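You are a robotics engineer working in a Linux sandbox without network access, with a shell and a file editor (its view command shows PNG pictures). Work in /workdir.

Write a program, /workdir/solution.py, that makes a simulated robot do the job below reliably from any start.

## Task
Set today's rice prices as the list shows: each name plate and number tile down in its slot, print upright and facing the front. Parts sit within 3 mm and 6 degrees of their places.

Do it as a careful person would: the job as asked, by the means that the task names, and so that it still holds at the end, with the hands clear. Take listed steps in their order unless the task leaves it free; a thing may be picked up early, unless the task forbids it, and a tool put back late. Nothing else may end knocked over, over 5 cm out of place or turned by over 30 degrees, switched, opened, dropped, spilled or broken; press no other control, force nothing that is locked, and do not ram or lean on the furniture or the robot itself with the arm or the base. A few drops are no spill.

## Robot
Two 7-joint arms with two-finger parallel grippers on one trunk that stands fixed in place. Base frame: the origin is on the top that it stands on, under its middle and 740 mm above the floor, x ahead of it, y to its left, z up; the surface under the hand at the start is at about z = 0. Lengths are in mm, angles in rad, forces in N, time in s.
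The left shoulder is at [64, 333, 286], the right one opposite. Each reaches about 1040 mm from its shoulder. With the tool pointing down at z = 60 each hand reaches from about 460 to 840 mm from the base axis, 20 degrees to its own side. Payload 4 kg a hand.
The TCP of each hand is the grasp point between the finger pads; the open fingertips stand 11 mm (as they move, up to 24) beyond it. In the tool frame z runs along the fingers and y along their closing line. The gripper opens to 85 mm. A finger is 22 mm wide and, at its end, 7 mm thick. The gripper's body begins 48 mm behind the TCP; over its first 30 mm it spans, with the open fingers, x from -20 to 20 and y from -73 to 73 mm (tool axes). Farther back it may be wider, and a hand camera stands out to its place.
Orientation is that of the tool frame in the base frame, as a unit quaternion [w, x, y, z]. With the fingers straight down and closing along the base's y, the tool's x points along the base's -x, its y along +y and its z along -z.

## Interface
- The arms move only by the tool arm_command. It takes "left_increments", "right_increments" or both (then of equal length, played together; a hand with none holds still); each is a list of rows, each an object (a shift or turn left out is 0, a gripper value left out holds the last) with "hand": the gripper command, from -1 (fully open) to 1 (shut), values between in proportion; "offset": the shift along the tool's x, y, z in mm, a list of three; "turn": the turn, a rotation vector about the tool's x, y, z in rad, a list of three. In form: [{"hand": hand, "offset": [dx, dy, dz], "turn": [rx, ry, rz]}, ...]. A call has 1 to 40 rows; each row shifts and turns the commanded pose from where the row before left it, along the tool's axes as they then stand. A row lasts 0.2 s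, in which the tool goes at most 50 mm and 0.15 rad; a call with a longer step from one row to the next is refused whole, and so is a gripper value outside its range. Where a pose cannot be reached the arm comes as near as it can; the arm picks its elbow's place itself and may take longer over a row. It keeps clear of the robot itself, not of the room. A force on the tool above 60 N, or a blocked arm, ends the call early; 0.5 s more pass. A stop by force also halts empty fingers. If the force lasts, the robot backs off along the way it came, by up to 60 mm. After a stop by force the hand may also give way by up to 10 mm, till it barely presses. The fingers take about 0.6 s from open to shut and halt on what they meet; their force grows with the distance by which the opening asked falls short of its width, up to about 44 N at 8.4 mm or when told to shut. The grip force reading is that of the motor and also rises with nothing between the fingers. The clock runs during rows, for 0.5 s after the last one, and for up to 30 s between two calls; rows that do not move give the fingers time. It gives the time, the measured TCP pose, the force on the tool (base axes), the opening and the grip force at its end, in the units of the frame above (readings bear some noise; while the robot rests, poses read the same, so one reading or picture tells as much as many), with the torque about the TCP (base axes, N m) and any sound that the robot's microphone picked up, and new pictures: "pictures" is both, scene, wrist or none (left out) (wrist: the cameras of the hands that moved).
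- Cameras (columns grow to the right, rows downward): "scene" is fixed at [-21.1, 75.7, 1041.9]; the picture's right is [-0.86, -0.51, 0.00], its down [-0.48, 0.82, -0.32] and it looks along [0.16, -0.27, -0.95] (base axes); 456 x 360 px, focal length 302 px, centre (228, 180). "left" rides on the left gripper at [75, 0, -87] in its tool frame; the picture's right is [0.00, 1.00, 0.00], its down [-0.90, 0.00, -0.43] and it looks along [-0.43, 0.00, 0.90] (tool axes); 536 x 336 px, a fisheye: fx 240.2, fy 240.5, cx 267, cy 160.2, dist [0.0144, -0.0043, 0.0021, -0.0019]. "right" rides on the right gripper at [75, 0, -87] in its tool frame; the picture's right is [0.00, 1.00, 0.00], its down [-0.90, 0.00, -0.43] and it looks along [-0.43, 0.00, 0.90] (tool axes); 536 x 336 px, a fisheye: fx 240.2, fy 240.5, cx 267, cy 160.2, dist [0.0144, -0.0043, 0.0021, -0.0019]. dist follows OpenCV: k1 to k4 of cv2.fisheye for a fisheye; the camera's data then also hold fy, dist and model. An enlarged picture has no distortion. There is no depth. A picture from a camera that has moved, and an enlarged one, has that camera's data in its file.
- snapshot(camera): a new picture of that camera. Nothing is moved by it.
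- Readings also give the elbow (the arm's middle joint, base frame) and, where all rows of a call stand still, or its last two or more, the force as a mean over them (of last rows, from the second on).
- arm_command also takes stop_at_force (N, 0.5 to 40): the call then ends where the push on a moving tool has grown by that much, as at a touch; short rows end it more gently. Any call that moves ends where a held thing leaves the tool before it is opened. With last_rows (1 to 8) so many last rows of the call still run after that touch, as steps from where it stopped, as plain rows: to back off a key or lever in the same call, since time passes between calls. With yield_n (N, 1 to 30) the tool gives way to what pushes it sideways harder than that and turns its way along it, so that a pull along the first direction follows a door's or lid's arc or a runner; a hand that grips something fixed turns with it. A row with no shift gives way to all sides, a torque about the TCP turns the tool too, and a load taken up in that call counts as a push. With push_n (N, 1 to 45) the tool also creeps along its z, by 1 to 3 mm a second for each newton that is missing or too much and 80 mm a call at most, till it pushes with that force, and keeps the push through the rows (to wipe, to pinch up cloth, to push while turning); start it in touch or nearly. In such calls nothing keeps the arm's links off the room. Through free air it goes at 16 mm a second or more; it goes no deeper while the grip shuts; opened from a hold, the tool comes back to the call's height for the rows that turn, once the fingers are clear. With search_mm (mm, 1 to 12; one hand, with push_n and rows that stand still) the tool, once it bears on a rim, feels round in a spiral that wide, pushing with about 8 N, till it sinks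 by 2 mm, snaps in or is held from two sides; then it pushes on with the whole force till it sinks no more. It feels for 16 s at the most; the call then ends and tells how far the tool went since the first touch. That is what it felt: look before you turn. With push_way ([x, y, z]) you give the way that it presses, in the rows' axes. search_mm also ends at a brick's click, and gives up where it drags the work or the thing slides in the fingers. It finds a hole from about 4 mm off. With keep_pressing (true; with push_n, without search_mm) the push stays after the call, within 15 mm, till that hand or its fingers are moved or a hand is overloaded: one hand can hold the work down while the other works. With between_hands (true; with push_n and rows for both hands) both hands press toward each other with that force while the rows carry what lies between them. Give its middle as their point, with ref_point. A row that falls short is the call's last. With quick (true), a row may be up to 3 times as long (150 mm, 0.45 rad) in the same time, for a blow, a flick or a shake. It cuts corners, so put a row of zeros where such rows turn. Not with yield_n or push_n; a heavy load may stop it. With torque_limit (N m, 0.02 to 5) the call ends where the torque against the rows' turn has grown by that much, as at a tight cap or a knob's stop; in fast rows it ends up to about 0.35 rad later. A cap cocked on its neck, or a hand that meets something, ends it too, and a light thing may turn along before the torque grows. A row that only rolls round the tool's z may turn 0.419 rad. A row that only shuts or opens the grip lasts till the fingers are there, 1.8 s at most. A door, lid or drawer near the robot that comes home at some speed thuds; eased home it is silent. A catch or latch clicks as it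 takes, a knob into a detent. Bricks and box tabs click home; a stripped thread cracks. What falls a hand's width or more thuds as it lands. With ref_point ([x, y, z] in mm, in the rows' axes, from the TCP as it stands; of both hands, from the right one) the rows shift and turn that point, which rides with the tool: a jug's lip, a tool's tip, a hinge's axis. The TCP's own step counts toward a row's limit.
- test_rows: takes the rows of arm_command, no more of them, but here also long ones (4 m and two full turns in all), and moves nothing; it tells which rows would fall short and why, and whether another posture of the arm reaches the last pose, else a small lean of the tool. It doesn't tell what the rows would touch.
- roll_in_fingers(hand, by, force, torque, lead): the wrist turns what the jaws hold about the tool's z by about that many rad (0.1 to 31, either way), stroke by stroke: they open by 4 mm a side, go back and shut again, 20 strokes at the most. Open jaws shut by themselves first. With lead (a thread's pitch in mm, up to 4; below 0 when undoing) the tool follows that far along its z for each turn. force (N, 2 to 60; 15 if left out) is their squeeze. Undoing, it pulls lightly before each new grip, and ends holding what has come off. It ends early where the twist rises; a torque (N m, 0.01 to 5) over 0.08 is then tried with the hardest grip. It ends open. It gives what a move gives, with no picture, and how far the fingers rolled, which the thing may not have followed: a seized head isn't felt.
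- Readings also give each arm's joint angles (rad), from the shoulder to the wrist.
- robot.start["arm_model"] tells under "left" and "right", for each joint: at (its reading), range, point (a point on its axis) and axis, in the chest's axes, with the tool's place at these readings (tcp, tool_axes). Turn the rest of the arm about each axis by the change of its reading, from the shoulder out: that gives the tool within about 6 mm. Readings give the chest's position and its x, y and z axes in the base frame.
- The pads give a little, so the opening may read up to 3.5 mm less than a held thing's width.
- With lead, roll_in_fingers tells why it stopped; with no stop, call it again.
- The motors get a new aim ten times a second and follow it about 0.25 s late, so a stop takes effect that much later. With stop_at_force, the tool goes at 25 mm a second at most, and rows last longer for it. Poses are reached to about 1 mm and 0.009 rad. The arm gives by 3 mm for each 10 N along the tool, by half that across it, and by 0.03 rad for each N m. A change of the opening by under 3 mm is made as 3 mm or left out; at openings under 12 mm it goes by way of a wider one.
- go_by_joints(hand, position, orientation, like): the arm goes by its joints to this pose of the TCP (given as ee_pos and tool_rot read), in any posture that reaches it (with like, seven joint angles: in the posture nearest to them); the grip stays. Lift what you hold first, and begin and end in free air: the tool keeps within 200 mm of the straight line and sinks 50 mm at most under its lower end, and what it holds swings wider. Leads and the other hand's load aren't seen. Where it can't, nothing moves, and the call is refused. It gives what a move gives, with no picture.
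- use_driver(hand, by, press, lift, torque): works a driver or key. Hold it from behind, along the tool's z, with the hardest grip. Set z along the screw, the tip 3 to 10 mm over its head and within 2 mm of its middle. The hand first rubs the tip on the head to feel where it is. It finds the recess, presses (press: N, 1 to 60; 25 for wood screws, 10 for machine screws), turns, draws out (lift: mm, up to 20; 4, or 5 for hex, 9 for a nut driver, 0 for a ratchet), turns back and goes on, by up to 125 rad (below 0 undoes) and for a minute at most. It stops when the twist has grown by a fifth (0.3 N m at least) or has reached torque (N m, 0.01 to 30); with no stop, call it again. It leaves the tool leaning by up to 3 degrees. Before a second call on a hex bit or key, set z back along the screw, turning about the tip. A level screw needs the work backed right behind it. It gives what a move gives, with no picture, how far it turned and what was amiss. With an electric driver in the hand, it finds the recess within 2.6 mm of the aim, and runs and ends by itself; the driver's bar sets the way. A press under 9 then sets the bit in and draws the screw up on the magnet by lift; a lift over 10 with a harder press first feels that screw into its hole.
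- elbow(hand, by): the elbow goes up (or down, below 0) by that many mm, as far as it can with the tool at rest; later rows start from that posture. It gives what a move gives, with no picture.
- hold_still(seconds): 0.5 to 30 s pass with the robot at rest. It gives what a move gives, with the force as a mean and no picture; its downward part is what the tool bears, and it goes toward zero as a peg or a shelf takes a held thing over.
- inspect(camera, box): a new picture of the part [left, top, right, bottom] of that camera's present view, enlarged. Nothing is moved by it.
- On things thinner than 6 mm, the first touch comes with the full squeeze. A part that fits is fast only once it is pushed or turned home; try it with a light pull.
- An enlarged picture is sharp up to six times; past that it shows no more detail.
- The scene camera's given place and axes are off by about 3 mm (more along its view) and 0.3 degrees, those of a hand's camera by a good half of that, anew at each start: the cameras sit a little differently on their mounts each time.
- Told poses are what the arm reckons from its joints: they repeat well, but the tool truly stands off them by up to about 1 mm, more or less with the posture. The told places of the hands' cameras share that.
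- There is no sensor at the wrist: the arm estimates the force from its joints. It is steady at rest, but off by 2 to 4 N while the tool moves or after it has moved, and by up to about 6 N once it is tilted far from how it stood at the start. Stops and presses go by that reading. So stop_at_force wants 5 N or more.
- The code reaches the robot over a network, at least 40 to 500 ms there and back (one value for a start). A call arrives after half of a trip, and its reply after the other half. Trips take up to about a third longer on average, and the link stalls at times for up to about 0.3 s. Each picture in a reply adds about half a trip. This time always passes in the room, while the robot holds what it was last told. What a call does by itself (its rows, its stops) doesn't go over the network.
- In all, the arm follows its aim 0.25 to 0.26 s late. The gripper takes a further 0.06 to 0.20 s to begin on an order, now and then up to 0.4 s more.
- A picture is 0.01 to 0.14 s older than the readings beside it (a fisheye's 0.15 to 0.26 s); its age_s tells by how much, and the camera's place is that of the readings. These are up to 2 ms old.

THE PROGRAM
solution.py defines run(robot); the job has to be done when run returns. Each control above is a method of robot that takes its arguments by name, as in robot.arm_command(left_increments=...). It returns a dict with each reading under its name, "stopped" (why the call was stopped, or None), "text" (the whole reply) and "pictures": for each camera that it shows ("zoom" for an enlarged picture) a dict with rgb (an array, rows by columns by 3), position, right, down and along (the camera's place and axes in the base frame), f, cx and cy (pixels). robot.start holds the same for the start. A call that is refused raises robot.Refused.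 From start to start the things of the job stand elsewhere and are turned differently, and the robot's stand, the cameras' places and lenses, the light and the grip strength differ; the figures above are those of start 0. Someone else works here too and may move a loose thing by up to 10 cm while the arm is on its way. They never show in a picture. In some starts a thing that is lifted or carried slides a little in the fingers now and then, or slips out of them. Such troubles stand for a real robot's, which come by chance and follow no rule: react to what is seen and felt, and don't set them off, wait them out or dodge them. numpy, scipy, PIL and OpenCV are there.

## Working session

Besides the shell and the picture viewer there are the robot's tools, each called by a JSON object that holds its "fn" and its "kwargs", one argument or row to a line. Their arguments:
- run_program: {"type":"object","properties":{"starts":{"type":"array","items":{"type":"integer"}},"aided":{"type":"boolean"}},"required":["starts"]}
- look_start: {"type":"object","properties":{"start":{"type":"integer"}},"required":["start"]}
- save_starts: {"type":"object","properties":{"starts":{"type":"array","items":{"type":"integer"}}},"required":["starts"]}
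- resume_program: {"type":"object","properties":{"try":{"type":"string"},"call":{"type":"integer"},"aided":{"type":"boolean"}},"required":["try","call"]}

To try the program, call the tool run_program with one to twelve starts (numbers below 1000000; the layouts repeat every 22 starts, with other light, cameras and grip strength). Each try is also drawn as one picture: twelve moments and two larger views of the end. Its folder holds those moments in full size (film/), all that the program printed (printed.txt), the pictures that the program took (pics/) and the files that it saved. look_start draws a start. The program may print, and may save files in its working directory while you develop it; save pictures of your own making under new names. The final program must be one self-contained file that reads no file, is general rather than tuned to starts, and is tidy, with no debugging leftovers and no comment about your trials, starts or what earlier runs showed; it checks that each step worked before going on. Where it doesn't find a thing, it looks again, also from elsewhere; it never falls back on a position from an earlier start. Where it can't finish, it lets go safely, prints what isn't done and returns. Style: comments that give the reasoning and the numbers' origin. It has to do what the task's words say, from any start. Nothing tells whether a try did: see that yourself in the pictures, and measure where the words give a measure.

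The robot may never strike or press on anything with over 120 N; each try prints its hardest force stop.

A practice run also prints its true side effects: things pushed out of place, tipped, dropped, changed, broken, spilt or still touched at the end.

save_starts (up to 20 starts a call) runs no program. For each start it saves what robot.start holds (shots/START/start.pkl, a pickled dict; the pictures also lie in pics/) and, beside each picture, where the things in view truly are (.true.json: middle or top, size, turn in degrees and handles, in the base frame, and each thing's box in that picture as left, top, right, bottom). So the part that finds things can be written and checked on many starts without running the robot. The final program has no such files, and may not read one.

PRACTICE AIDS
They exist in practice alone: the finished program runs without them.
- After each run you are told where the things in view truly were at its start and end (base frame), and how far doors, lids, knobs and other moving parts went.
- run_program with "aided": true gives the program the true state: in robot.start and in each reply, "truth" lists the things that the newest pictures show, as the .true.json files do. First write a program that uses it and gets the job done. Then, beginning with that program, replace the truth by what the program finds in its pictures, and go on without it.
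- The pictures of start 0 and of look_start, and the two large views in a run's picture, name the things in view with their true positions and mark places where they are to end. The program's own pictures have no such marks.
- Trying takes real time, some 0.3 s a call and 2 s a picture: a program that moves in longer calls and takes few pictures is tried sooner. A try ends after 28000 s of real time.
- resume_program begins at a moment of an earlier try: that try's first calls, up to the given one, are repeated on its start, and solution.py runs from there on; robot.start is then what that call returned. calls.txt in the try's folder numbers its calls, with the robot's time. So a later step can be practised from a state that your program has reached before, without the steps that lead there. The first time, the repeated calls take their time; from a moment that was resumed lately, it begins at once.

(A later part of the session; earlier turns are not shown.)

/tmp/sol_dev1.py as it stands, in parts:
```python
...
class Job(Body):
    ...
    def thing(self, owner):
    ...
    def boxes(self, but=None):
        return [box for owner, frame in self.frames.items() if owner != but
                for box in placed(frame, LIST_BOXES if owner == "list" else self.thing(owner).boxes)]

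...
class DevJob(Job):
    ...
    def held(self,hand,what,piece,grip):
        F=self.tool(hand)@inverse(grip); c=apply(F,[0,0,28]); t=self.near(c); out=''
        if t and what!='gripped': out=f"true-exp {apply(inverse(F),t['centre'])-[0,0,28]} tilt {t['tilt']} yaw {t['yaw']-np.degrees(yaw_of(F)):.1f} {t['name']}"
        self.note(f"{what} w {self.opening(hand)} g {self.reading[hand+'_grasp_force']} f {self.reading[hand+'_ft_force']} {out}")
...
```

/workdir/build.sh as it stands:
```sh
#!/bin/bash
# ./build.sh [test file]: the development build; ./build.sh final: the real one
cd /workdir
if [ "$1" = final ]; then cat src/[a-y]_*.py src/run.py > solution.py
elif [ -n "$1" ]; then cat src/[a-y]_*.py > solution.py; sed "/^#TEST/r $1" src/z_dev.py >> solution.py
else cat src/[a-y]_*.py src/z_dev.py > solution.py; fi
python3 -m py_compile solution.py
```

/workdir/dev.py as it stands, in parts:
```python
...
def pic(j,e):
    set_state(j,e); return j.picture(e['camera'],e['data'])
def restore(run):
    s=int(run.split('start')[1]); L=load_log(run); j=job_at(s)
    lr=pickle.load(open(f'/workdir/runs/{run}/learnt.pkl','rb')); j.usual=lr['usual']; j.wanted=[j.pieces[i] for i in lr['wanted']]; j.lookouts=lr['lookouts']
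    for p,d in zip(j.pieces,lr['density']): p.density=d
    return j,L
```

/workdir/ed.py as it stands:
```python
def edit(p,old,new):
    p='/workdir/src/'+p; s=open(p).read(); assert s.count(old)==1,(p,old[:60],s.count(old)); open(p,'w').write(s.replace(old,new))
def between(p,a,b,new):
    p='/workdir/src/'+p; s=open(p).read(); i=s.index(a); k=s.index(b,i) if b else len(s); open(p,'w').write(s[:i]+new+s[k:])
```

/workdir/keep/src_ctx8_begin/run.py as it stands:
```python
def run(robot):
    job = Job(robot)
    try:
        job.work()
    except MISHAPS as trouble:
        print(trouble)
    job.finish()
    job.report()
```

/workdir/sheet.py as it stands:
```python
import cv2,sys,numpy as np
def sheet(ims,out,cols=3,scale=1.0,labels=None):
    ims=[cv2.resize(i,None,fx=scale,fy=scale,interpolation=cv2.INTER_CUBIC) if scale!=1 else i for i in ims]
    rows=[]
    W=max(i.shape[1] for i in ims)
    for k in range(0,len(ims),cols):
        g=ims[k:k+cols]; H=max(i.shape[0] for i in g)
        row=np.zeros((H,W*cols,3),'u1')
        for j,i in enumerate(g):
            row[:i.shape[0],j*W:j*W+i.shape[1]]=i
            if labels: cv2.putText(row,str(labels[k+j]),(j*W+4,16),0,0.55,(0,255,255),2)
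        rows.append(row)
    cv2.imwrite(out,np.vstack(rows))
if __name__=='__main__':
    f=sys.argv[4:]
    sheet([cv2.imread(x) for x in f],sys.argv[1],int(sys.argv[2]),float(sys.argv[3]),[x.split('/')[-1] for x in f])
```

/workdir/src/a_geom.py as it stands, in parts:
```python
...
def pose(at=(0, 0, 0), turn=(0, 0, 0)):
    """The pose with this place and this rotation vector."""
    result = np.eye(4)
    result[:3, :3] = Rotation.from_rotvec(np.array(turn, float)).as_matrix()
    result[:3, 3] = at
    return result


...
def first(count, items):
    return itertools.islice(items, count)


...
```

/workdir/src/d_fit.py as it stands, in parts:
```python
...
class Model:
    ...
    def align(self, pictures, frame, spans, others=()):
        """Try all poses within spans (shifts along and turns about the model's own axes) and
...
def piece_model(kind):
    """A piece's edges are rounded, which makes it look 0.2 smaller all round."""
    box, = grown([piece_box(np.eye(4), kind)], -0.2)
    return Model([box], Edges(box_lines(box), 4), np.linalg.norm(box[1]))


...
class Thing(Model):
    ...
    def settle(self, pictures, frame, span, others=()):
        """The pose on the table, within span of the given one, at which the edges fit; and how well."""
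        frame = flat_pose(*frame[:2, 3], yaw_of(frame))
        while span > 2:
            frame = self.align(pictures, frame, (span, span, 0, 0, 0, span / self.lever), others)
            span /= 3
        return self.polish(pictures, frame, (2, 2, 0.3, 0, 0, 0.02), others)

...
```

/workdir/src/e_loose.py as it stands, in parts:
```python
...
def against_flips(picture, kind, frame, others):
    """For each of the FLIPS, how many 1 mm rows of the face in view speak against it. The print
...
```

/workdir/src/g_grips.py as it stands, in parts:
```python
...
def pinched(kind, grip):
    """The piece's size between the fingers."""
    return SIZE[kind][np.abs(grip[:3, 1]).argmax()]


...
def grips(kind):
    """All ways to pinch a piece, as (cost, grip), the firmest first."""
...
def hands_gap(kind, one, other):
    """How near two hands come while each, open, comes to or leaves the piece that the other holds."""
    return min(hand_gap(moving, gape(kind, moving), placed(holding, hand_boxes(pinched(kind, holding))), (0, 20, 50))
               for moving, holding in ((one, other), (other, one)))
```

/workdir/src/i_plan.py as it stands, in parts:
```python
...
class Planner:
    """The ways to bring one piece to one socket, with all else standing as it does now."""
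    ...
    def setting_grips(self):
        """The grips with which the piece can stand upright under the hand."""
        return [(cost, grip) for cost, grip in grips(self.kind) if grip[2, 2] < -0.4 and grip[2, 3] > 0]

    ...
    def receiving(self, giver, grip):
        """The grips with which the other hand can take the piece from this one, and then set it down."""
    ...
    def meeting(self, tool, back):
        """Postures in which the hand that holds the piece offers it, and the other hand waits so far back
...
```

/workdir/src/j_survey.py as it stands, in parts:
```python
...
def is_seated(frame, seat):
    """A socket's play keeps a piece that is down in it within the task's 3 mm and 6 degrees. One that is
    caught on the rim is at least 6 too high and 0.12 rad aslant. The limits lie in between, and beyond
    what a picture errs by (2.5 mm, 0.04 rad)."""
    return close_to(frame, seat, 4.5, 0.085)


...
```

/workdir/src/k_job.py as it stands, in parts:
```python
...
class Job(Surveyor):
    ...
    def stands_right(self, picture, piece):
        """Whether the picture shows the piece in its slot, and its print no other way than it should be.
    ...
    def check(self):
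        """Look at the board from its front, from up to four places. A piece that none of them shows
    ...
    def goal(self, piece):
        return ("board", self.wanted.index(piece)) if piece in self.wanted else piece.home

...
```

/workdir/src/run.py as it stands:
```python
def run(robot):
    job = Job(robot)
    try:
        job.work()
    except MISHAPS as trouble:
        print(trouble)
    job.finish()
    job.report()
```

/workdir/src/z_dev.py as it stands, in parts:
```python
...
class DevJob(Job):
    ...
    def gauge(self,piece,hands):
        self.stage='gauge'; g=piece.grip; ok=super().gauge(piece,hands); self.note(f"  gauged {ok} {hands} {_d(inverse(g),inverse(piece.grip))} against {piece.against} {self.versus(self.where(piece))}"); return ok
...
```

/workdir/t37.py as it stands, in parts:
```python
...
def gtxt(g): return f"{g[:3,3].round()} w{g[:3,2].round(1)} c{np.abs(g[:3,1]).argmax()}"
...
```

View /workdir/view/a.png

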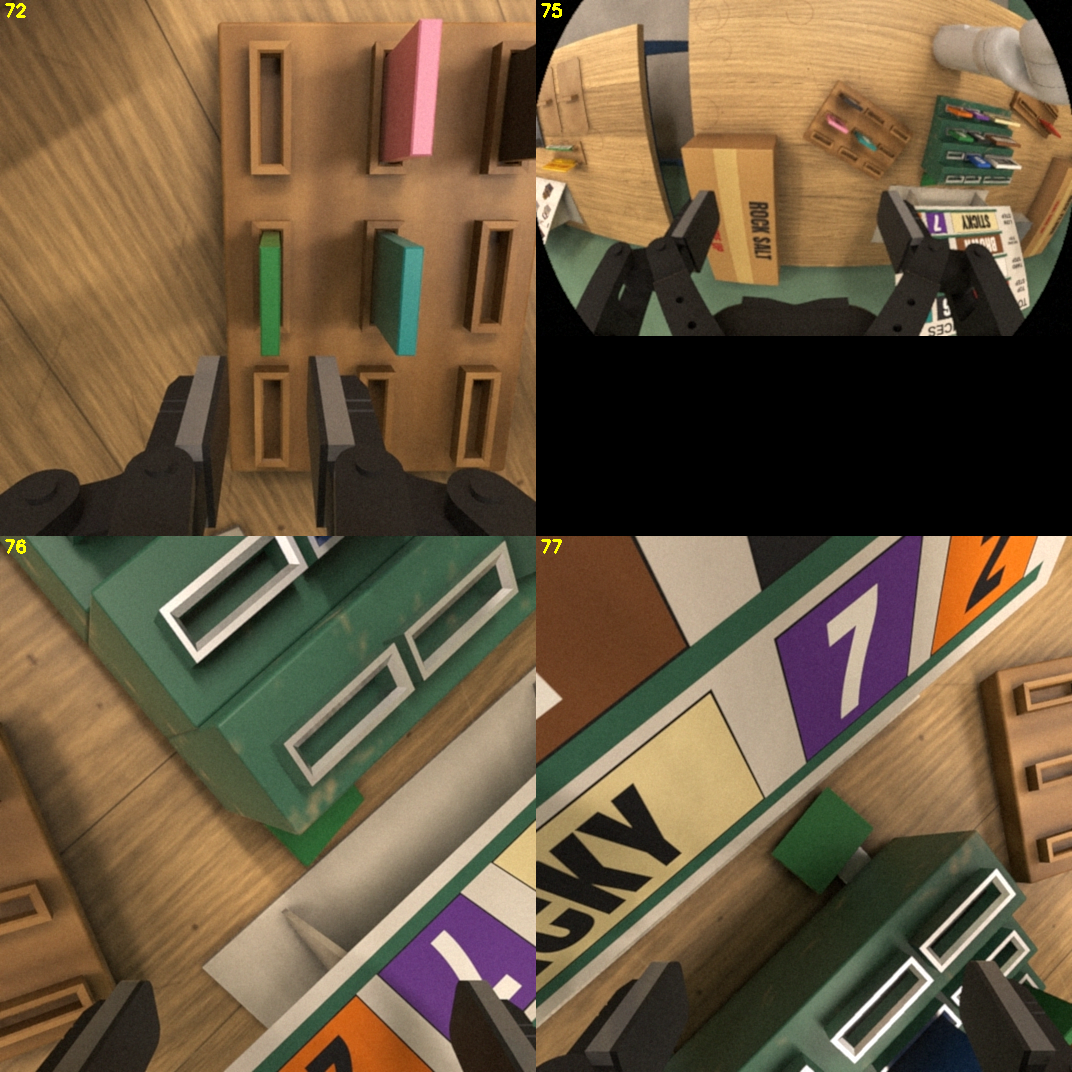

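```bash
cd /workdir && cat > /tmp/e3.py <<'EOF'
from ed import *
between('k_job.py','    def stands_right(self','    def check(self','''    def stands_right(self, picture, piece):
        """Whether the picture shows the piece in its slot, and its print no other way than it should be.
        What was known of the print before counts for 12 rows at most, half of a clear view's."""
        clues, others = self.clues(piece, [picture]), self.boxes(but=piece)
        known = np.minimum(piece.against - piece.against[0], 12)
        for lean in (0, -0.08, 0.08):    # as far as the slot's play of 0.9 lets it lean
            seat = self.seat(piece.socket) @ pose(-23 * UP, (lean, 0, 0)) @ pose(23 * UP)
            frame = piece_model(piece.kind).align([picture], seat, (5, 0, 14, 0, 0.12, 0), others)
            frame, sure = self.fit(piece, clues, frame, (2, 0.5, 2, 0.01, 0.03, 0.01))
            against = known + against_flips(picture, piece.kind, frame, others)
            if sure > FOUND and is_seated(frame, seat) and against[0] + 8 < against[1:].min():
                return True
        return False

''')
EOF
PYTHONPATH=/workdir python3 /tmp/e3.py && cat > t55.py <<'EOF'
# the last check on recorded pictures
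from dev import *
for run in sys.argv[1:]:
    j,L=restore(run); rows=[]
    for i,e in enumerate(L):
        if e['stage']=='check':
            p=pic(j,e); board=j.thing('board'); F,su=board.settle([p],j.frames['board'],6); j.frames['board']=F
            print(run,i,f'{su:.2f}',''.join('-' if not(q.socket and q.socket[0]=='board') else '.' if j.stands_right(p,q) else 'X' for q in j.wanted),flush=True)
EOF
export OMP_NUM_THREADS=1; (python3 t55.py 020_start22 020_start23 020_start33 020_start34 016_start17 > /tmp/c1.txt 2>&1 &); python3 t55.py 016_start18 016_start19 016_start2{4,5,6,7,8,9} 016_start30; sleep 20; cat /tmp/c1.txt
```

```text
016_start18 55 0.63 .X..........
016_start18 56 0.36 ....X.....X.
016_start18 57 0.32 ............
016_start18 58 0.53 ....X.......
016_start19 61 0.67 .........-..
016_start19 74 0.65 ............
016_start24 48 0.50 ............
016_start25 51 0.47 ............
016_start26 48 0.77 .X..........
016_start26 49 0.56 ............
016_start27 48 0.45 ............
016_start27 49 0.68 ............
016_start28 51 0.57 ............
016_start28 52 0.78 ............
016_start29 48 0.56 ............
016_start29 49 0.55 ..........X.
016_start29 50 0.43 ....X.......
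016_start30 48 0.57 ............
020_start22 125 0.53 ....-.......
020_start22 126 0.45 ....-.......
020_start22 127 0.65 .X..-.......
020_start22 128 0.58 ....-.......
020_start22 183 0.45 ....-.......
020_start22 184 0.41 ....-.......
020_start22 185 0.67 .X..-.......
020_start22 186 0.61 ....-.......
020_start22 223 0.46 ....-.......
020_start22 224 0.42 ....-.......
020_start22 225 0.67 ....-.......
020_start22 226 0.56 ....-.......
020_start22 263 0.45 ....-.......
020_start23 102 0.70 ............
020_start33 99 0.72 ....X-......
020_start33 100 0.55 .....-......
020_start33 113 0.68 ............
020_start34 96 0.55 ....X-......
020_start34 97 0.39 ...X.-....XX
020_start34 98 0.55 .X...-......
020_start34 99 0.69 X.X.X-......
020_start34 106 0.66 .....-......
020_start34 107 0.49 ...X.-......
```

```bash
cd /workdir && cat > t56.py <<'EOF'
from dev import *
import t37
j,L=restore('020_start33'); P=[pic(j,L[52])]
piece=j.held('right'); print(piece,t37.gtxt(piece.grip))
j.zoom=lambda h,p:P[0]
print(j.gauge(piece,['left']),t37.gtxt(piece.grip)); j.reading['left_gripper_width']=21
Pl=Planner(j,piece,j.goal(piece))
G=list(first(30,Pl.receiving('right',piece.grip))); print(len(G))
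for g in G:
    o,w=Pl.meeting(g,100); print(t37.gtxt(g),o is not None)
print(max(hands_gap(piece.kind,piece.grip,g) for c,g in Pl.setting_grips() if pinched(piece.kind,g)==7))
print(sorted([(round(hands_gap(piece.kind,piece.grip,g),1),t37.gtxt(g)) for c,g in grips('tile') if pinched(piece.kind,g)==7])[-5:])
EOF
OMP_NUM_THREADS=1 python3 t56.py
```

```text
tile from seat 8 [ 0. 17.  0.] w[-0. -1.  0.] c2
True [-6. 14. -0.] w[ 0.3 -0.9  0. ] c2
0
10.31301206064053
[(np.float64(14.0), '[28. -0. -1.] w[-1.   0.   0.2] c1'), (np.float64(17.0), '[12.  0.  0.] w[-1.  0.  0.] c1'), (np.float64(17.0), '[12.  0.  0.] w[-1.  0.  0.] c1'), (np.float64(17.0), '[28.  0.  0.] w[-1.  0.  0.] c1'), (np.float64(17.0), '[28.  0.  0.] w[-1.  0.  0.] c1')]
```

```bash
cd /workdir && ./build.sh final && cp solution.py keep/final_b.py && awk 'length>120{print FILENAME": "FNR": "length}' src/[a-y]_*.py; python3 -m pyflakes solution.py 2>&1 | head; python3 --version
```

```text
src/e_loose.py: 140: 122
src/h_world.py: 2: 123
src/i_plan.py: 174: 130
src/i_plan.py: 190: 122
src/i_plan.py: 191: 127
src/i_plan.py: 252: 124
src/j_survey.py: 114: 121
src/k_job.py: 87: 122
src/k_job.py: 167: 121
src/k_job.py: 198: 127
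python3.13: No module named pyflakes
Python 3.13.15
```

{"fn": "run_program", "kwargs": {
  "starts": [31,32]
}}

```text
start 31: the program ran to its end; ended at 703 s after 311 calls; force stops 0; side effects: none; picture: runs/021_start31/film.png
truly, at the start (base frame, mm): red rice plate middle [264.0, 165.0, 48.0], turned -93.0 degrees; white rice plate middle [209.0, 167.0, 48.0], turned -93.0 degrees; brown rice plate middle [259.0, 45.0, 48.0], turned -93.0 degrees; sticky rice plate middle [203.0, 47.0, 48.0], turned -93.0 degrees; number five tile middle [281.0, -436.0, 48.0], turned -91.0 degrees; number two tile middle [231.0, -434.0, 48.0], turned -91.0 degrees; number four tile middle [181.0, -433.0, 48.0], turned -91.0 degrees; number four tile middle [280.0, -506.0, 48.0], turned -91.0 degrees; number eight tile middle [230.0, -504.0, 48.0], turned -91.0 degrees; number seven tile middle [180.0, -503.0, 48.0], turned -91.0 degrees; number six tile middle [278.0, -576.0, 48.0], turned -91.0 degrees; number six tile middle [178.0, -573.0, 48.0], turned -91.0 degrees; number three tile middle [228.0, -574.0, 48.0], turned -91.0 degrees; rice price list middle [540.0, -270.0, 173.0], turned -83.0 degrees; right clip middle [543.0, 34.0, 53.0], turned to -0.0 degrees (shut 0.0, open 100.0); salt carton middle [489.0, -775.0, 45.0], turned -89.0 degrees
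truly, at the end (base frame, mm): red rice plate middle [321.0, -144.0, 122.0], turned -90.0 degrees; white rice plate middle [275.0, -143.0, 98.0], turned -90.0 degrees; brown rice plate middle [230.0, -144.0, 74.0], turned -91.0 degrees; sticky rice plate middle [183.0, -144.0, 50.0], turned -90.0 degrees; number five tile middle [275.0, -238.0, 98.0], turned -91.0 degrees; number two tile middle [182.0, -291.0, 50.0], turned -90.0 degrees; number four tile middle [274.0, -291.0, 98.0], turned -90.0 degrees; number four tile middle [229.0, -291.0, 74.0], turned -90.0 degrees; number eight tile middle [320.0, -292.0, 122.0], turned -90.0 degrees; number seven tile middle [183.0, -236.0, 50.0], turned -90.0 degrees; number six tile middle [229.0, -237.0, 74.0], turned -90.0 degrees; number six tile middle [321.0, -238.0, 122.0], turned -90.0 degrees; number three tile middle [227.0, -574.0, 48.0], turned -91.0 degrees; flour carton middle [497.0, 369.0, 45.0], turned -91.0 degrees; digit holder middle [229.0, -504.0, 15.0], turned -91.0 degrees; salt carton middle [489.0, -775.0, 45.0], turned -89.0 degrees
truly, parts that move: right clip turns from 0 (shut) to 100 (open) degrees: -0 at the start, -0 to -0 on the way, -0 at the end; left clip turns from 0 (shut) to 100 (open) degrees: -0 at the start, -0 to -0 on the way, -0 at the end
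All prices are set.

start 32: the program ran to its end; ended at 899 s after 368 calls; force stops 0; side effects: none; picture: runs/021_start32/film.png
truly, at the start (base frame, mm): red rice plate middle [285.0, 172.0, 48.0], turned -102.0 degrees; white rice plate middle [230.0, 184.0, 48.0], turned -102.0 degrees; brown rice plate middle [261.0, 55.0, 48.0], turned -102.0 degrees; sticky rice plate middle [206.0, 66.0, 48.0], turned -102.0 degrees; number five tile middle [303.0, -390.0, 48.0], turned -79.0 degrees; number two tile middle [254.0, -399.0, 48.0], turned -79.0 degrees; number four tile middle [205.0, -408.0, 48.0], turned -79.0 degrees; number four tile middle [316.0, -459.0, 48.0], turned -79.0 degrees; number eight tile middle [267.0, -468.0, 48.0], turned -79.0 degrees; number seven tile middle [218.0, -477.0, 48.0], turned -79.0 degrees; number six tile middle [329.0, -528.0, 48.0], turned -79.0 degrees; number six tile middle [230.0, -546.0, 48.0], turned -79.0 degrees; rice price list middle [541.0, -350.0, 173.0], turned -81.0 degrees; number three tile middle [280.0, -537.0, 48.0], turned -79.0 degrees; salt carton middle [467.0, -781.0, 45.0], turned -93.0 degrees; right clip middle [566.0, 24.0, 53.0], turned to -0.0 degrees (shut 0.0, open 100.0)
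truly, at the end (base frame, mm): red rice plate middle [335.0, -142.0, 122.0], turned -94.0 degrees; white rice plate middle [289.0, -139.0, 98.0], turned -94.0 degrees; brown rice plate middle [243.0, -137.0, 74.0], turned -94.0 degrees; sticky rice plate middle [197.0, -134.0, 50.0], turned -94.0 degrees; number five tile middle [283.0, -232.0, 98.0], turned -94.0 degrees; number two tile middle [188.0, -280.0, 50.0], turned -94.0 degrees; number four tile middle [234.0, -284.0, 74.0], turned -94.0 degrees; number four tile middle [280.0, -287.0, 98.0], turned -94.0 degrees; number eight tile middle [326.0, -289.0, 122.0], turned -94.0 degrees; number seven tile middle [191.0, -227.0, 50.0], turned -93.0 degrees; number six tile middle [329.0, -235.0, 122.0], turned -94.0 degrees; number six tile middle [238.0, -230.0, 74.0], turned -94.0 degrees; number three tile middle [280.0, -537.0, 48.0], turned -79.0 degrees; digit holder middle [267.0, -468.0, 15.0], turned -79.0 degrees; salt carton middle [467.0, -781.0, 45.0], turned -93.0 degrees; flour carton middle [539.0, 361.0, 45.0], turned -95.0 degrees
truly, parts that move: right clip turns from 0 (shut) to 100 (open) degrees: -0 at the start, -0 to -0 on the way, -0 at the end
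plate from seat 3: it slipped out of the fingers
All prices are set.
```

View /workdir/runs/021_start32/film.png

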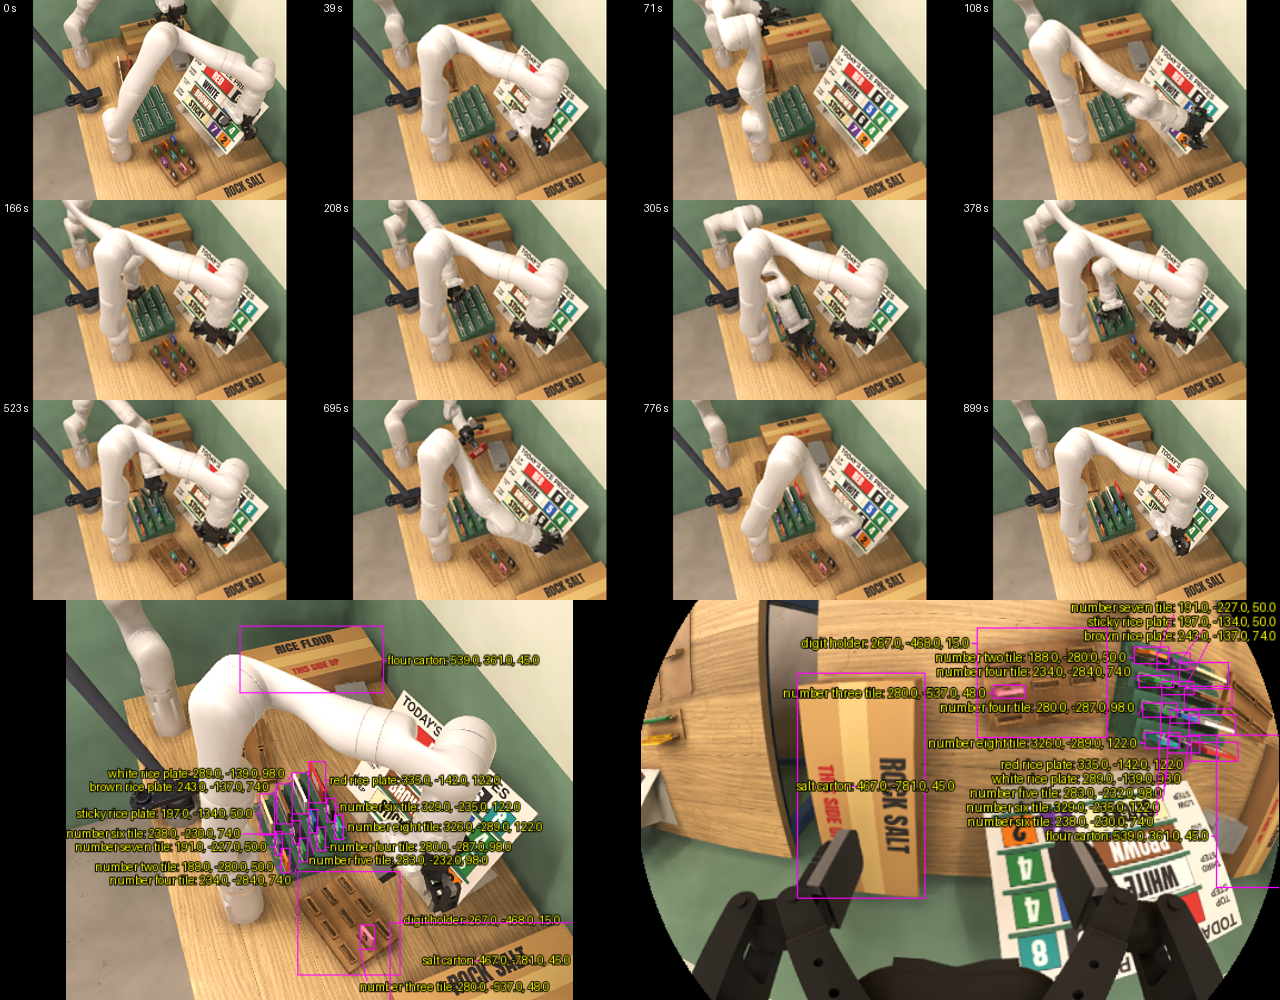

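```bash
cd /workdir && ls runs/021_start32 runs/021_start32/film; ls runs/021_start32/pics | tail -4; ./build.sh exp/drops.py
```

```text
runs/021_start32:
calls.txt
film
film.png
pics
printed.txt
solution.py

runs/021_start32/film:
00_0s.png
01_39s.png
02_71s.png
03_108s.png
04_166s.png
05_208s.png
06_305s.png
07_378s.png
08_523s.png
09_695s.png
10_776s.png
11_899s.png
406_zoom.json
406_zoom.png
412_zoom.json
412_zoom.png
```

{"fn": "run_program", "kwargs": {
  "starts": [22,34,35,36,37,38],
  "aided": true
}}

```text
start 22: the program ran to its end; ended at 1314 s after 596 calls; force stops 0; side effects: none; picture: runs/022_start22/film.png
truly, at the start (base frame, mm): red rice plate middle [191.0, 189.0, 48.0], turned -80.0 degrees; white rice plate middle [135.0, 179.0, 48.0], turned -80.0 degrees; brown rice plate middle [212.0, 71.0, 48.0], turned -80.0 degrees; sticky rice plate middle [157.0, 61.0, 48.0], turned -80.0 degrees; number five tile middle [284.0, -346.0, 48.0], turned -101.0 degrees; number two tile middle [234.0, -337.0, 48.0], turned -101.0 degrees; number four tile middle [185.0, -327.0, 48.0], turned -101.0 degrees; number four tile middle [270.0, -415.0, 48.0], turned -101.0 degrees; number eight tile middle [221.0, -406.0, 48.0], turned -101.0 degrees; number seven tile middle [172.0, -396.0, 48.0], turned -101.0 degrees; number six tile middle [257.0, -484.0, 48.0], turned -101.0 degrees; number six tile middle [159.0, -465.0, 48.0], turned -101.0 degrees; rice price list middle [589.0, -213.0, 173.0], turned -84.0 degrees; right clip middle [584.0, 114.0, 53.0], turned to -0.0 degrees (shut 0.0, open 100.0); salt carton middle [577.0, -697.0, 45.0], turned -86.0 degrees; box lid middle [593.0, 212.0, 67.0], turned -95.0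 degrees
truly, at the end (base frame, mm): red rice plate middle [374.0, -77.0, 122.0], turned -87.0 degrees; white rice plate middle [327.0, -79.0, 98.0], turned -87.0 degrees; brown rice plate middle [281.0, -82.0, 74.0], turned -87.0 degrees; sticky rice plate middle [235.0, -85.0, 50.0], turned -87.0 degrees; number five tile middle [333.0, -173.0, 98.0], turned -87.0 degrees; number two tile middle [243.0, -231.0, 50.0], turned -87.0 degrees; number four tile middle [334.0, -226.0, 98.0], turned -87.0 degrees; number four tile middle [289.0, -229.0, 74.0], turned -87.0 degrees; number eight tile middle [381.0, -224.0, 122.0], turned -88.0 degrees; number seven tile middle [240.0, -178.0, 50.0], turned -87.0 degrees; number six tile middle [286.0, -175.0, 74.0], turned -87.0 degrees; number six tile middle [378.0, -171.0, 122.0], turned -87.0 degrees; number three tile middle [206.0, -474.0, 48.0], turned -100.0 degrees; flour carton middle [519.0, 446.0, 45.0], turned -88.0 degrees
truly, parts that move: right clip turns from 0 (shut) to 100 (open) degrees: -0 at the start, -0 to -0 on the way, -0 at the end; left clip turns from 0 (shut) to 100 (open) degrees: -0 at the start, -0 to -0 on the way, -0 at the end
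[103s c50 p12] TROUBLE plate from seat 2: it slipped out of the fingers
[178s c82 p19] TEST drop plate from seat 2 at [232.92 -92.25 130.18] part 0.96
[179s c83 p19] TROUBLE plate from seat 2: it slipped out of the fingers
[418s c197 p36] TEST fake plate by [-13.65  16.05  -0.  ]
[429s c204 p39] TROUBLE plate from seat 4: the plate holder was not where it had been
[461s c223 p42] TEST fake tile by [-8.11 52.32 -0.  ]
[487s c233 p45] TROUBLE tile from seat 9: the tile holder was not where it had been
[637s c308 p55] TEST drop tile from seat 7 at [ 307.24 -290.97  150.13] part 0.34
[638s c309 p55] TROUBLE tile from seat 7: it slipped out of the fingers
[835s c403 p71] TEST drop tile from seat 3 at [ 366.96 -299.3   180.16] part 0.80
[836s c404 p71] TROUBLE tile from seat 3: it slipped out of the fingers
[1075s c502 p85] TEST drop tile from seat 5 at [ 310.33 -316.15  167.94] part 0.47
[1076s c503 p85] TROUBLE tile from seat 5: it slipped out of the fingers
END undone [] cpu 159 clock 1313.8

start 34: the program ran to its end; ended at 3201 s after 1219 calls; force stops 1, the hardest at 60 N; side effects: none; picture: runs/022_start34/film.png
truly, at the start (base frame, mm): red rice plate middle [329.0, 574.0, 48.0], turned -116.0 degrees; white rice plate middle [278.0, 598.0, 48.0], turned -116.0 degrees; brown rice plate middle [276.0, 466.0, 48.0], turned -116.0 degrees; sticky rice plate middle [226.0, 490.0, 48.0], turned -116.0 degrees; number five tile middle [231.0, 43.0, 48.0], turned -82.0 degrees; number two tile middle [182.0, 36.0, 48.0], turned -82.0 degrees; number four tile middle [132.0, 29.0, 48.0], turned -82.0 degrees; number four tile middle [241.0, -26.0, 48.0], turned -82.0 degrees; number eight tile middle [192.0, -33.0, 48.0], turned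 -82.0 degrees; number seven tile middle [143.0, -41.0, 48.0], turned -82.0 degrees; number six tile middle [252.0, -96.0, 48.0], turned -82.0 degrees; number six tile middle [153.0, -110.0, 48.0], turned -82.0 degrees; box lid middle [550.0, 546.0, 67.0], turned -103.0 degrees; rice price list middle [551.0, 196.0, 173.0], turned -93.0 degrees; left clip middle [572.0, 642.0, 53.0], turned to -0.0 degrees (shut 0.0, open 100.0); right clip middle [528.0, 450.0, 53.0], turned to -0.0 degrees (shut 0.0, open 100.0)
truly, at the end (base frame, mm): red rice plate middle [294.0, 288.0, 122.0], turned -95.0 degrees; white rice plate middle [249.0, 291.0, 98.0], turned -95.0 degrees; brown rice plate middle [203.0, 296.0, 74.0], turned -95.0 degrees; sticky rice plate middle [157.0, 298.0, 50.0], turned -94.0 degrees; number five tile middle [241.0, 199.0, 98.0], turned -94.0 degrees; number two tile middle [143.0, 152.0, 50.0], turned -95.0 degrees; number four tile middle [190.0, 149.0, 74.0], turned -95.0 degrees; number four tile middle [236.0, 145.0, 98.0], turned -95.0 degrees; number eight tile middle [398.0, -207.0, 4.0], turned 172.0 degrees; number seven tile middle [149.0, 206.0, 50.0], turned -95.0 degrees; number six tile middle [287.0, 194.0, 122.0], turned -95.0 degrees; number six tile middle [195.0, 202.0, 74.0], turned -95.0 degrees; salt carton middle [422.0, -374.0, 45.0], turned -95.0 degrees
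truly, parts that move: left clip turns from 0 (shut) to 100 (open) degrees: -0 at the start, -0 to -0 on the way, -0 at the end; right clip turns from 0 (shut) to 100 (open) degrees: -0 at the start, -0 to -0 on the way, -0 at the end
d been
[539s c243 p43] TEST fake tile by [-13.16 -55.6   -0.  ]
[565s c253 p46] TROUBLE tile from seat 3: the tile holder was not where it had been
[590s c262 p47] TEST drop tile from seat 3 at [194.89 216.34 153.72] part 1.00
[591s c263 p47] TROUBLE tile from seat 3: it slipped out of the fingers
[720s c314 p59] TROUBLE tile from seat 3: it has slid in the fingers
[720s c314 p59] TROUBLE tile from seat 3: the hands find no place to meet
[720s c314 p59] TROUBLE tile from seat 3: the hands find no place to meet
[720s c314 p59] TROUBLE tile from seat 3: the hands find no place to meet
[998s c456 p78] TEST drop tile from seat 5 at [269.65  88.1  188.35] part 0.79
[999s c457 p78] TROUBLE tile from seat 5: it slipped out of the fingers
[1124s c502 p87] TROUBLE tile from seat 5: it has slid in the fingers
[1124s c502 p87] TROUBLE tile from seat 5: the hands find no place to meet
[1124s c502 p87] TROUBLE tile from seat 5: the hands find no place to meet
[1124s c502 p87] TROUBLE tile from seat 5: the hands find no place to meet
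[1335s c564 p101] TROUBLE tile from seat 3: the fingers met something on their way to it
[1504s c625 p117] TROUBLE tile from seat 3: the fingers missed it
[1622s c666 p127] TROUBLE tile from seat 3: the fingers met something on their way to it
[1745s c713 p137] TROUBLE tile from seat 3: the fingers met something on their way to it
[1853s c753 p147] TROUBLE tile from seat 5: the fingers met something on their way to it
[1915s c777 p151] TROUBLE tile from seat 5: the fingers met something on their way to it
[2045s c823 p161] TROUBLE tile from seat 5: it was not where it had been
[2169s c868 p171] TROUBLE tile from seat 5: the fingers met something on their way to it
[2213s c890 p174] TROUBLE tile from seat 3: the left arm was stopped (left hand): the force on the tool passed its limit at 60 N (the readings are from after th
[2370s c944 p184] TROUBLE tile from seat 3: the fingers met something on their way to it
[2506s c988 p194] TROUBLE tile from seat 3: the fingers met something on their way to it
[2881s c1116 p218] TROUBLE tile from seat 5: it was not where it had been
[3053s c1178 p229] TROUBLE tile from seat 5: the hands find no place to meet
[3053s c1178 p229] TROUBLE tile from seat 5: the hands find no place to meet
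[3053s c1178 p229] TROUBLE tile from seat 5: the hands find no place to meet
    if self.reading['clock']>LIMIT: raise RuntimeError('time limit')
RuntimeError: time limit
END undone ['tile from seat 5'] cpu 901 clock 3201.3

start 35: the program ran to its end; ended at 1163 s after 546 calls; force stops 0; side effects: none; picture: runs/022_start35/film.png
truly, at the start (base frame, mm): red rice plate middle [398.0, 597.0, 48.0], turned -103.0 degrees; white rice plate middle [343.0, 610.0, 48.0], turned -103.0 degrees; brown rice plate middle [370.0, 480.0, 48.0], turned -103.0 degrees; sticky rice plate middle [316.0, 493.0, 48.0], turned -103.0 degrees; number five tile middle [249.0, 18.0, 48.0], turned -71.0 degrees; number two tile middle [202.0, 2.0, 48.0], turned -71.0 degrees; number four tile middle [155.0, -15.0, 48.0], turned -71.0 degrees; number four tile middle [272.0, -48.0, 48.0], turned -71.0 degrees; number eight tile middle [225.0, -64.0, 48.0], turned -71.0 degrees; number seven tile middle [178.0, -81.0, 48.0], turned -71.0 degrees; number six tile middle [296.0, -114.0, 48.0], turned -71.0 degrees; number six tile middle [201.0, -147.0, 48.0], turned -71.0 degrees; rice price list middle [539.0, 150.0, 173.0], turned -90.0 degrees; number three tile middle [249.0, -130.0, 48.0], turned -71.0 degrees; digit holder middle [225.0, -64.0, 15.0], turned -71.0 degrees; plate holder middle [357.0, 545.0, 15.0], turned -103.0 degrees
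truly, at the end (base frame, mm): red rice plate middle [335.0, 281.0, 122.0], turned -96.0 degrees; white rice plate middle [287.0, 286.0, 98.0], turned -96.0 degrees; brown rice plate middle [244.0, 290.0, 74.0], turned -96.0 degrees; sticky rice plate middle [198.0, 295.0, 50.0], turned -96.0 degrees; number five tile middle [281.0, 193.0, 98.0], turned -96.0 degrees; number two tile middle [183.0, 148.0, 50.0], turned -95.0 degrees; number four tile middle [229.0, 143.0, 74.0], turned -96.0 degrees; number four tile middle [275.0, 138.0, 98.0], turned -96.0 degrees; number eight tile middle [321.0, 135.0, 122.0], turned -96.0 degrees; number seven tile middle [189.0, 201.0, 50.0], turned -96.0 degrees; number six tile middle [326.0, 188.0, 122.0], turned -95.0 degrees; number six tile middle [234.0, 197.0, 74.0], turned -96.0 degrees; salt carton middle [444.0, -363.0, 45.0], turned -95.0 degrees; plate holder middle [357.0, 545.0, 15.0], turned -103.0 degrees; number three tile middle [248.0, -130.0, 48.0], turned -71.0 degrees
truly, parts that move: right clip turns from 0 (shut) to 100 (open) degrees: -0 at the start, -0 to -0 on the way, -0 at the end
[134s c71 p15] TEST drop tile from seat 2 at [189.74 216.18 130.52] part 1.00
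[135s c72 p15] TROUBLE tile from seat 2: it slipped out of the fingers
[321s c160 p29] TEST fake plate by [ 13.69 -22.86  -0.  ]
[336s c168 p32] TROUBLE plate from seat 4: the plate holder was not where it had been
[362s c178 p33] TEST drop plate from seat 4 at [314.02 409.58 152.2 ] part 0.46
[363s c179 p33] TROUBLE plate from seat 4: it slipped out of the fingers
[580s c265 p46] TEST fake tile by [  0.02 -29.52  -0.  ]
[607s c277 p49] TROUBLE tile from seat 3: the tile holder was not where it had been
[685s c321 p56] TEST drop plate from seat 1 at [303.7  284.52 174.97] part 0.93
[686s c322 p56] TROUBLE plate from seat 1: it slipped out of the fingers
[852s c414 p72] TEST drop plate from seat 3 at [334.39 280.32 202.27] part 1.00
[853s c415 p72] TROUBLE plate from seat 3: it slipped out of the fingers
END undone [] cpu 194 clock 1162.7

start 36: the program ran to its end; ended at 1365 s after 571 calls; force stops 0; side effects: none; picture: runs/022_start36/film.png
truly, at the start (base frame, mm): red rice plate middle [187.0, 167.0, 48.0], turned -66.0 degrees; white rice plate middle [136.0, 144.0, 48.0], turned -66.0 degrees; brown rice plate middle [236.0, 57.0, 48.0], turned -66.0 degrees; sticky rice plate middle [185.0, 34.0, 48.0], turned -66.0 degrees; number five tile middle [442.0, -389.0, 48.0], turned -93.0 degrees; number two tile middle [392.0, -387.0, 48.0], turned -93.0 degrees; number four tile middle [343.0, -384.0, 48.0], turned -93.0 degrees; number four tile middle [438.0, -459.0, 48.0], turned -93.0 degrees; number eight tile middle [389.0, -457.0, 48.0], turned -93.0 degrees; number seven tile middle [339.0, -454.0, 48.0], turned -93.0 degrees; number six tile middle [435.0, -529.0, 48.0], turned -93.0 degrees; number six tile middle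 [335.0, -524.0, 48.0], turned -93.0 degrees; rice price list middle [624.0, -172.0, 173.0], turned -92.0 degrees; number three tile middle [385.0, -526.0, 48.0], turned -93.0 degrees; right clip middle [570.0, 84.0, 53.0], turned to -0.0 degrees (shut 0.0, open 100.0); digit holder middle [389.0, -457.0, 15.0], turned -93.0 degrees
truly, at the end (base frame, mm): red rice plate middle [367.0, -116.0, 122.0], turned -85.0 degrees; white rice plate middle [321.0, -120.0, 98.0], turned -85.0 degrees; brown rice plate middle [275.0, -125.0, 74.0], turned -85.0 degrees; sticky rice plate middle [229.0, -129.0, 50.0], turned -85.0 degrees; number five tile middle [329.0, -213.0, 98.0], turned -85.0 degrees; number two tile middle [243.0, -276.0, 50.0], turned -84.0 degrees; number four tile middle [334.0, -267.0, 98.0], turned -85.0 degrees; number four tile middle [288.0, -271.0, 74.0], turned -85.0 degrees; number eight tile middle [380.0, -263.0, 122.0], turned -85.0 degrees; number seven tile middle [238.0, -222.0, 50.0], turned -85.0 degrees; number six tile middle [283.0, -218.0, 74.0], turned -85.0 degrees; number six tile middle [375.0, -209.0, 122.0], turned -85.0 degrees; number three tile middle [384.0, -526.0, 48.0], turned -93.0 degrees; flour carton middle [491.0, 412.0, 45.0], turned -86.0 degrees; digit holder middle [388.0, -457.0, 15.0], turned -93.0 degrees
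truly, parts that move: right clip turns from 0 (shut) to 100 (open) degrees: -0 at the start, -0 to -0 on the way, -0 at the end
[168s c74 p15] TEST drop tile from seat 2 at [ 305.01 -437.96  130.33] part 0.13
[169s c75 p15] TROUBLE tile from seat 2: it slipped out of the fingers
[301s c134 p27] TEST drop tile from seat 4 at [ 308.85 -333.48  133.34] part 0.55
[302s c135 p27] TROUBLE tile from seat 4: it slipped out of the fingers
[493s c208 p40] TEST fake plate by [  9.41 -33.12  -0.  ]
[510s c215 p43] TROUBLE plate from seat 4: the plate holder was not where it had been
[544s c233 p46] TEST fake tile by [ 37.94 -55.58  -0.  ]
[564s c243 p49] TROUBLE tile from seat 9: the tile holder was not where it had been
[586s c252 p50] TEST drop tile from seat 9 at [ 400.91 -321.07  173.7 ] part 0.49
[588s c253 p50] TROUBLE tile from seat 9: it slipped out of the fingers
[922s c380 p70] TEST drop plate from seat 1 at [266.98  22.46 158.39] part 0.50
[924s c381 p70] TROUBLE plate from seat 1: it slipped out of the fingers
END undone [] cpu 142 clock 1364.5

start 37: the program ran to its end; ended at 3223 s after 1134 calls; force stops 0; side effects: none; picture: runs/022_start37/film.png
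truly, at the start (base frame, mm): red rice plate middle [208.0, 81.0, 48.0], turned -110.0 degrees; white rice plate middle [155.0, 100.0, 48.0], turned -110.0 degrees; brown rice plate middle [168.0, -32.0, 48.0], turned -110.0 degrees; sticky rice plate middle [115.0, -13.0, 48.0], turned -110.0 degrees; number five tile middle [349.0, -497.0, 48.0], turned -121.0 degrees; number two tile middle [306.0, -472.0, 48.0], turned -121.0 degrees; number four tile middle [263.0, -446.0, 48.0], turned -121.0 degrees; number four tile middle [313.0, -557.0, 48.0], turned -121.0 degrees; number eight tile middle [270.0, -532.0, 48.0], turned -121.0 degrees; number seven tile middle [227.0, -506.0, 48.0], turned -121.0 degrees; number six tile middle [277.0, -617.0, 48.0], turned -121.0 degrees; number six tile middle [191.0, -566.0, 48.0], turned -121.0 degrees; rice price list middle [524.0, -267.0, 173.0], turned -95.0 degrees; number three tile middle [234.0, -592.0, 48.0], turned -121.0 degrees; digit holder middle [270.0, -532.0, 15.0], turned -121.0 degrees; right clip middle [570.0, -9.0, 53.0], turned to -0.0 degrees (shut 0.0, open 100.0)
truly, at the end (base frame, mm): red rice plate middle [341.0, -177.0, 122.0], turned -93.0 degrees; white rice plate middle [295.0, -176.0, 98.0], turned -93.0 degrees; brown rice plate middle [249.0, -173.0, 74.0], turned -93.0 degrees; sticky rice plate middle [203.0, -171.0, 50.0], turned -93.0 degrees; number five tile middle [291.0, -268.0, 98.0], turned -93.0 degrees; number two tile middle [231.0, -550.0, 30.0], turned 149.0 degrees; number four tile middle [287.0, -322.0, 98.0], turned -93.0 degrees; number four tile middle [242.0, -321.0, 74.0], turned -93.0 degrees; number eight tile middle [334.0, -325.0, 122.0], turned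 -93.0 degrees; number seven tile middle [347.0, -496.0, 48.0], turned -121.0 degrees; number six tile middle [245.0, -266.0, 74.0], turned -93.0 degrees; number six tile middle [336.0, -270.0, 122.0], turned -93.0 degrees; rice price list middle [524.0, -267.0, 173.0], turned -95.0 degrees; digit holder middle [268.0, -530.0, 15.0], turned -121.0 degrees; plate holder middle [162.0, 34.0, 15.0], turned -110.0 degrees; number three tile middle [236.0, -593.0, 48.0], turned -121.0 degrees
truly, parts that move: right clip turns from 0 (shut) to 100 (open) degrees: -0 at the start, -0 to -0 on the way, -0 at the end; left clip turns from 0 (shut) to 100 (open) degrees: -0 at the start, -0 to -0 on the way, -0 at the end
[223s c101 p18] TEST drop tile from seat 4 at [ 275.22 -478.7   155.12] part 0.17
[224s c102 p18] TROUBLE tile from seat 4: it slipped out of the fingers
[360s c142 p27] TEST drop tile from seat 3 at [ 291.02 -483.69  158.72] part 0.39
[362s c143 p27] TROUBLE tile from seat 3: it slipped out of the fingers
[522s c190 p36] TROUBLE tile from seat 3: it slipped out of the fingers
[618s c224 p43] TROUBLE tile from seat 3: it slipped out of the fingers
[618s c224 p43] TROUBLE tile from seat 4: the tile from seat 3 is in its way
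[785s c289 p54] TEST fake plate by [  7.94 -34.44  -0.  ]
[807s c299 p57] TROUBLE plate from seat 4: the plate holder was not where it had been
[840s c318 p60] TEST fake tile by [ 68.27 -52.13  -0.  ]
[862s c329 p63] TROUBLE tile from seat 9: the tile holder was not where it had been
[995s c394 p74] TEST drop plate from seat 1 at [242.03   5.06 153.29] part 0.40
[996s c395 p74] TROUBLE plate from seat 1: it slipped out of the fingers
[1280s c504 p91] TROUBLE tile from seat 1: it was not where it had been
[1423s c553 p97] TEST drop tile from seat 1 at [339.48 -51.61 243.39] part 0.22
[1425s c554 p97] TROUBLE tile from seat 1: it slipped out of the fingers
[1653s c636 p112] TROUBLE tile from seat 5: it was not where it had been
    if self.reading['clock']>LIMIT: raise RuntimeError('time limit')
RuntimeError: time limit
END undone ['tile from seat 4', 'tile from seat 2'] cpu 7943 clock 3223.1

start 38: the program ran to its end; ended at 1635 s after 756 calls; force stops 0; side effects: none; picture: runs/022_start38/film.png
truly, at the start (base frame, mm): red rice plate middle [184.0, 135.0, 48.0], turned -64.0 degrees; white rice plate middle [134.0, 110.0, 48.0], turned -64.0 degrees; brown rice plate middle [237.0, 27.0, 48.0], turned -64.0 degrees; sticky rice plate middle [187.0, 2.0, 48.0], turned -64.0 degrees; number five tile middle [381.0, -409.0, 48.0], turned -97.0 degrees; number two tile middle [331.0, -403.0, 48.0], turned -97.0 degrees; number four tile middle [281.0, -396.0, 48.0], turned -97.0 degrees; number four tile middle [372.0, -479.0, 48.0], turned -97.0 degrees; number eight tile middle [322.0, -472.0, 48.0], turned -97.0 degrees; number seven tile middle [272.0, -466.0, 48.0], turned -97.0 degrees; number six tile middle [362.0, -548.0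, 48.0], turned -97.0 degrees; number six tile middle [263.0, -535.0, 48.0], turned -97.0 degrees; number three tile middle [313.0, -542.0, 48.0], turned -97.0 degrees; rice price list middle [582.0, -250.0, 173.0], turned -96.0 degrees; digit holder middle [322.0, -472.0, 15.0], turned -97.0 degrees; right clip middle [564.0, 54.0, 53.0], turned to -0.0 degrees (shut 0.0, open 100.0)
truly, at the end (base frame, mm): red rice plate middle [356.0, -139.0, 122.0], turned -86.0 degrees; white rice plate middle [310.0, -143.0, 98.0], turned -86.0 degrees; brown rice plate middle [263.0, -146.0, 74.0], turned -86.0 degrees; sticky rice plate middle [218.0, -149.0, 50.0], turned -86.0 degrees; number five tile middle [315.0, -235.0, 98.0], turned -86.0 degrees; number two tile middle [227.0, -296.0, 50.0], turned -86.0 degrees; number four tile middle [273.0, -292.0, 74.0], turned -87.0 degrees; number four tile middle [318.0, -290.0, 98.0], turned -86.0 degrees; number eight tile middle [364.0, -286.0, 122.0], turned -86.0 degrees; number seven tile middle [224.0, -242.0, 50.0], turned -86.0 degrees; number six tile middle [270.0, -238.0, 74.0], turned -87.0 degrees; number six tile middle [361.0, -233.0, 122.0], turned -86.0 degrees; number three tile middle [311.0, -541.0, 48.0], turned -97.0 degrees; flour carton middle [495.0, 385.0, 45.0], turned -87.0 degrees; digit holder middle [320.0, -472.0, 15.0], turned -97.0 degrees
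truly, parts that move: right clip turns from 0 (shut) to 100 (open) degrees: -0 at the start, -0 to -0 on the way, -0 at the end; left clip turns from 0 (shut) to 100 (open) degrees: -0 at the start, -0 to -0 on the way, -0 at the end
[193s c109 p25] TEST fake plate by [33.66 20.13 -0.  ]
[209s c116 p28] TROUBLE plate from seat 4: the plate holder was not where it had been
[241s c134 p31] TEST fake tile by [11.93 20.26 -0.  ]
[258s c145 p34] TROUBLE tile from seat 9: the tile holder was not where it had been
[275s c153 p35] TEST drop tile from seat 9 at [ 362.82 -549.46  128.42] part 0.00
[276s c154 p35] TROUBLE tile from seat 9: it slipped out of the fingers
[377s c194 p43] TROUBLE tile from seat 9: it did not go into the socket
[512s c253 p52] TEST drop tile from seat 1 at [ 274.39 -278.31  153.99] part 0.91
[514s c254 p52] TROUBLE tile from seat 1: it slipped out of the fingers
[699s c323 p65] TROUBLE tile from seat 1: it slipped out of the fingers
[910s c416 p79] TEST drop plate from seat 1 at [264.15 -10.82 160.18] part 0.51
[912s c417 p79] TROUBLE plate from seat 1: it slipped out of the fingers
[1171s c544 p99] TEST drop plate from seat 3 at [340.3  -61.83 185.19] part 0.72
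[1172s c545 p99] TROUBLE plate from seat 3: it slipped out of the fingers
[1252s c579 p106] TROUBLE plate from seat 3: it slipped out of the fingers
[1400s c648 p117] TROUBLE plate from seat 3: it does not stand in the socket
[1477s c685 p124] TROUBLE tile from seat 5: it was not where it had been
END undone [] cpu 237 clock 1634.8
```

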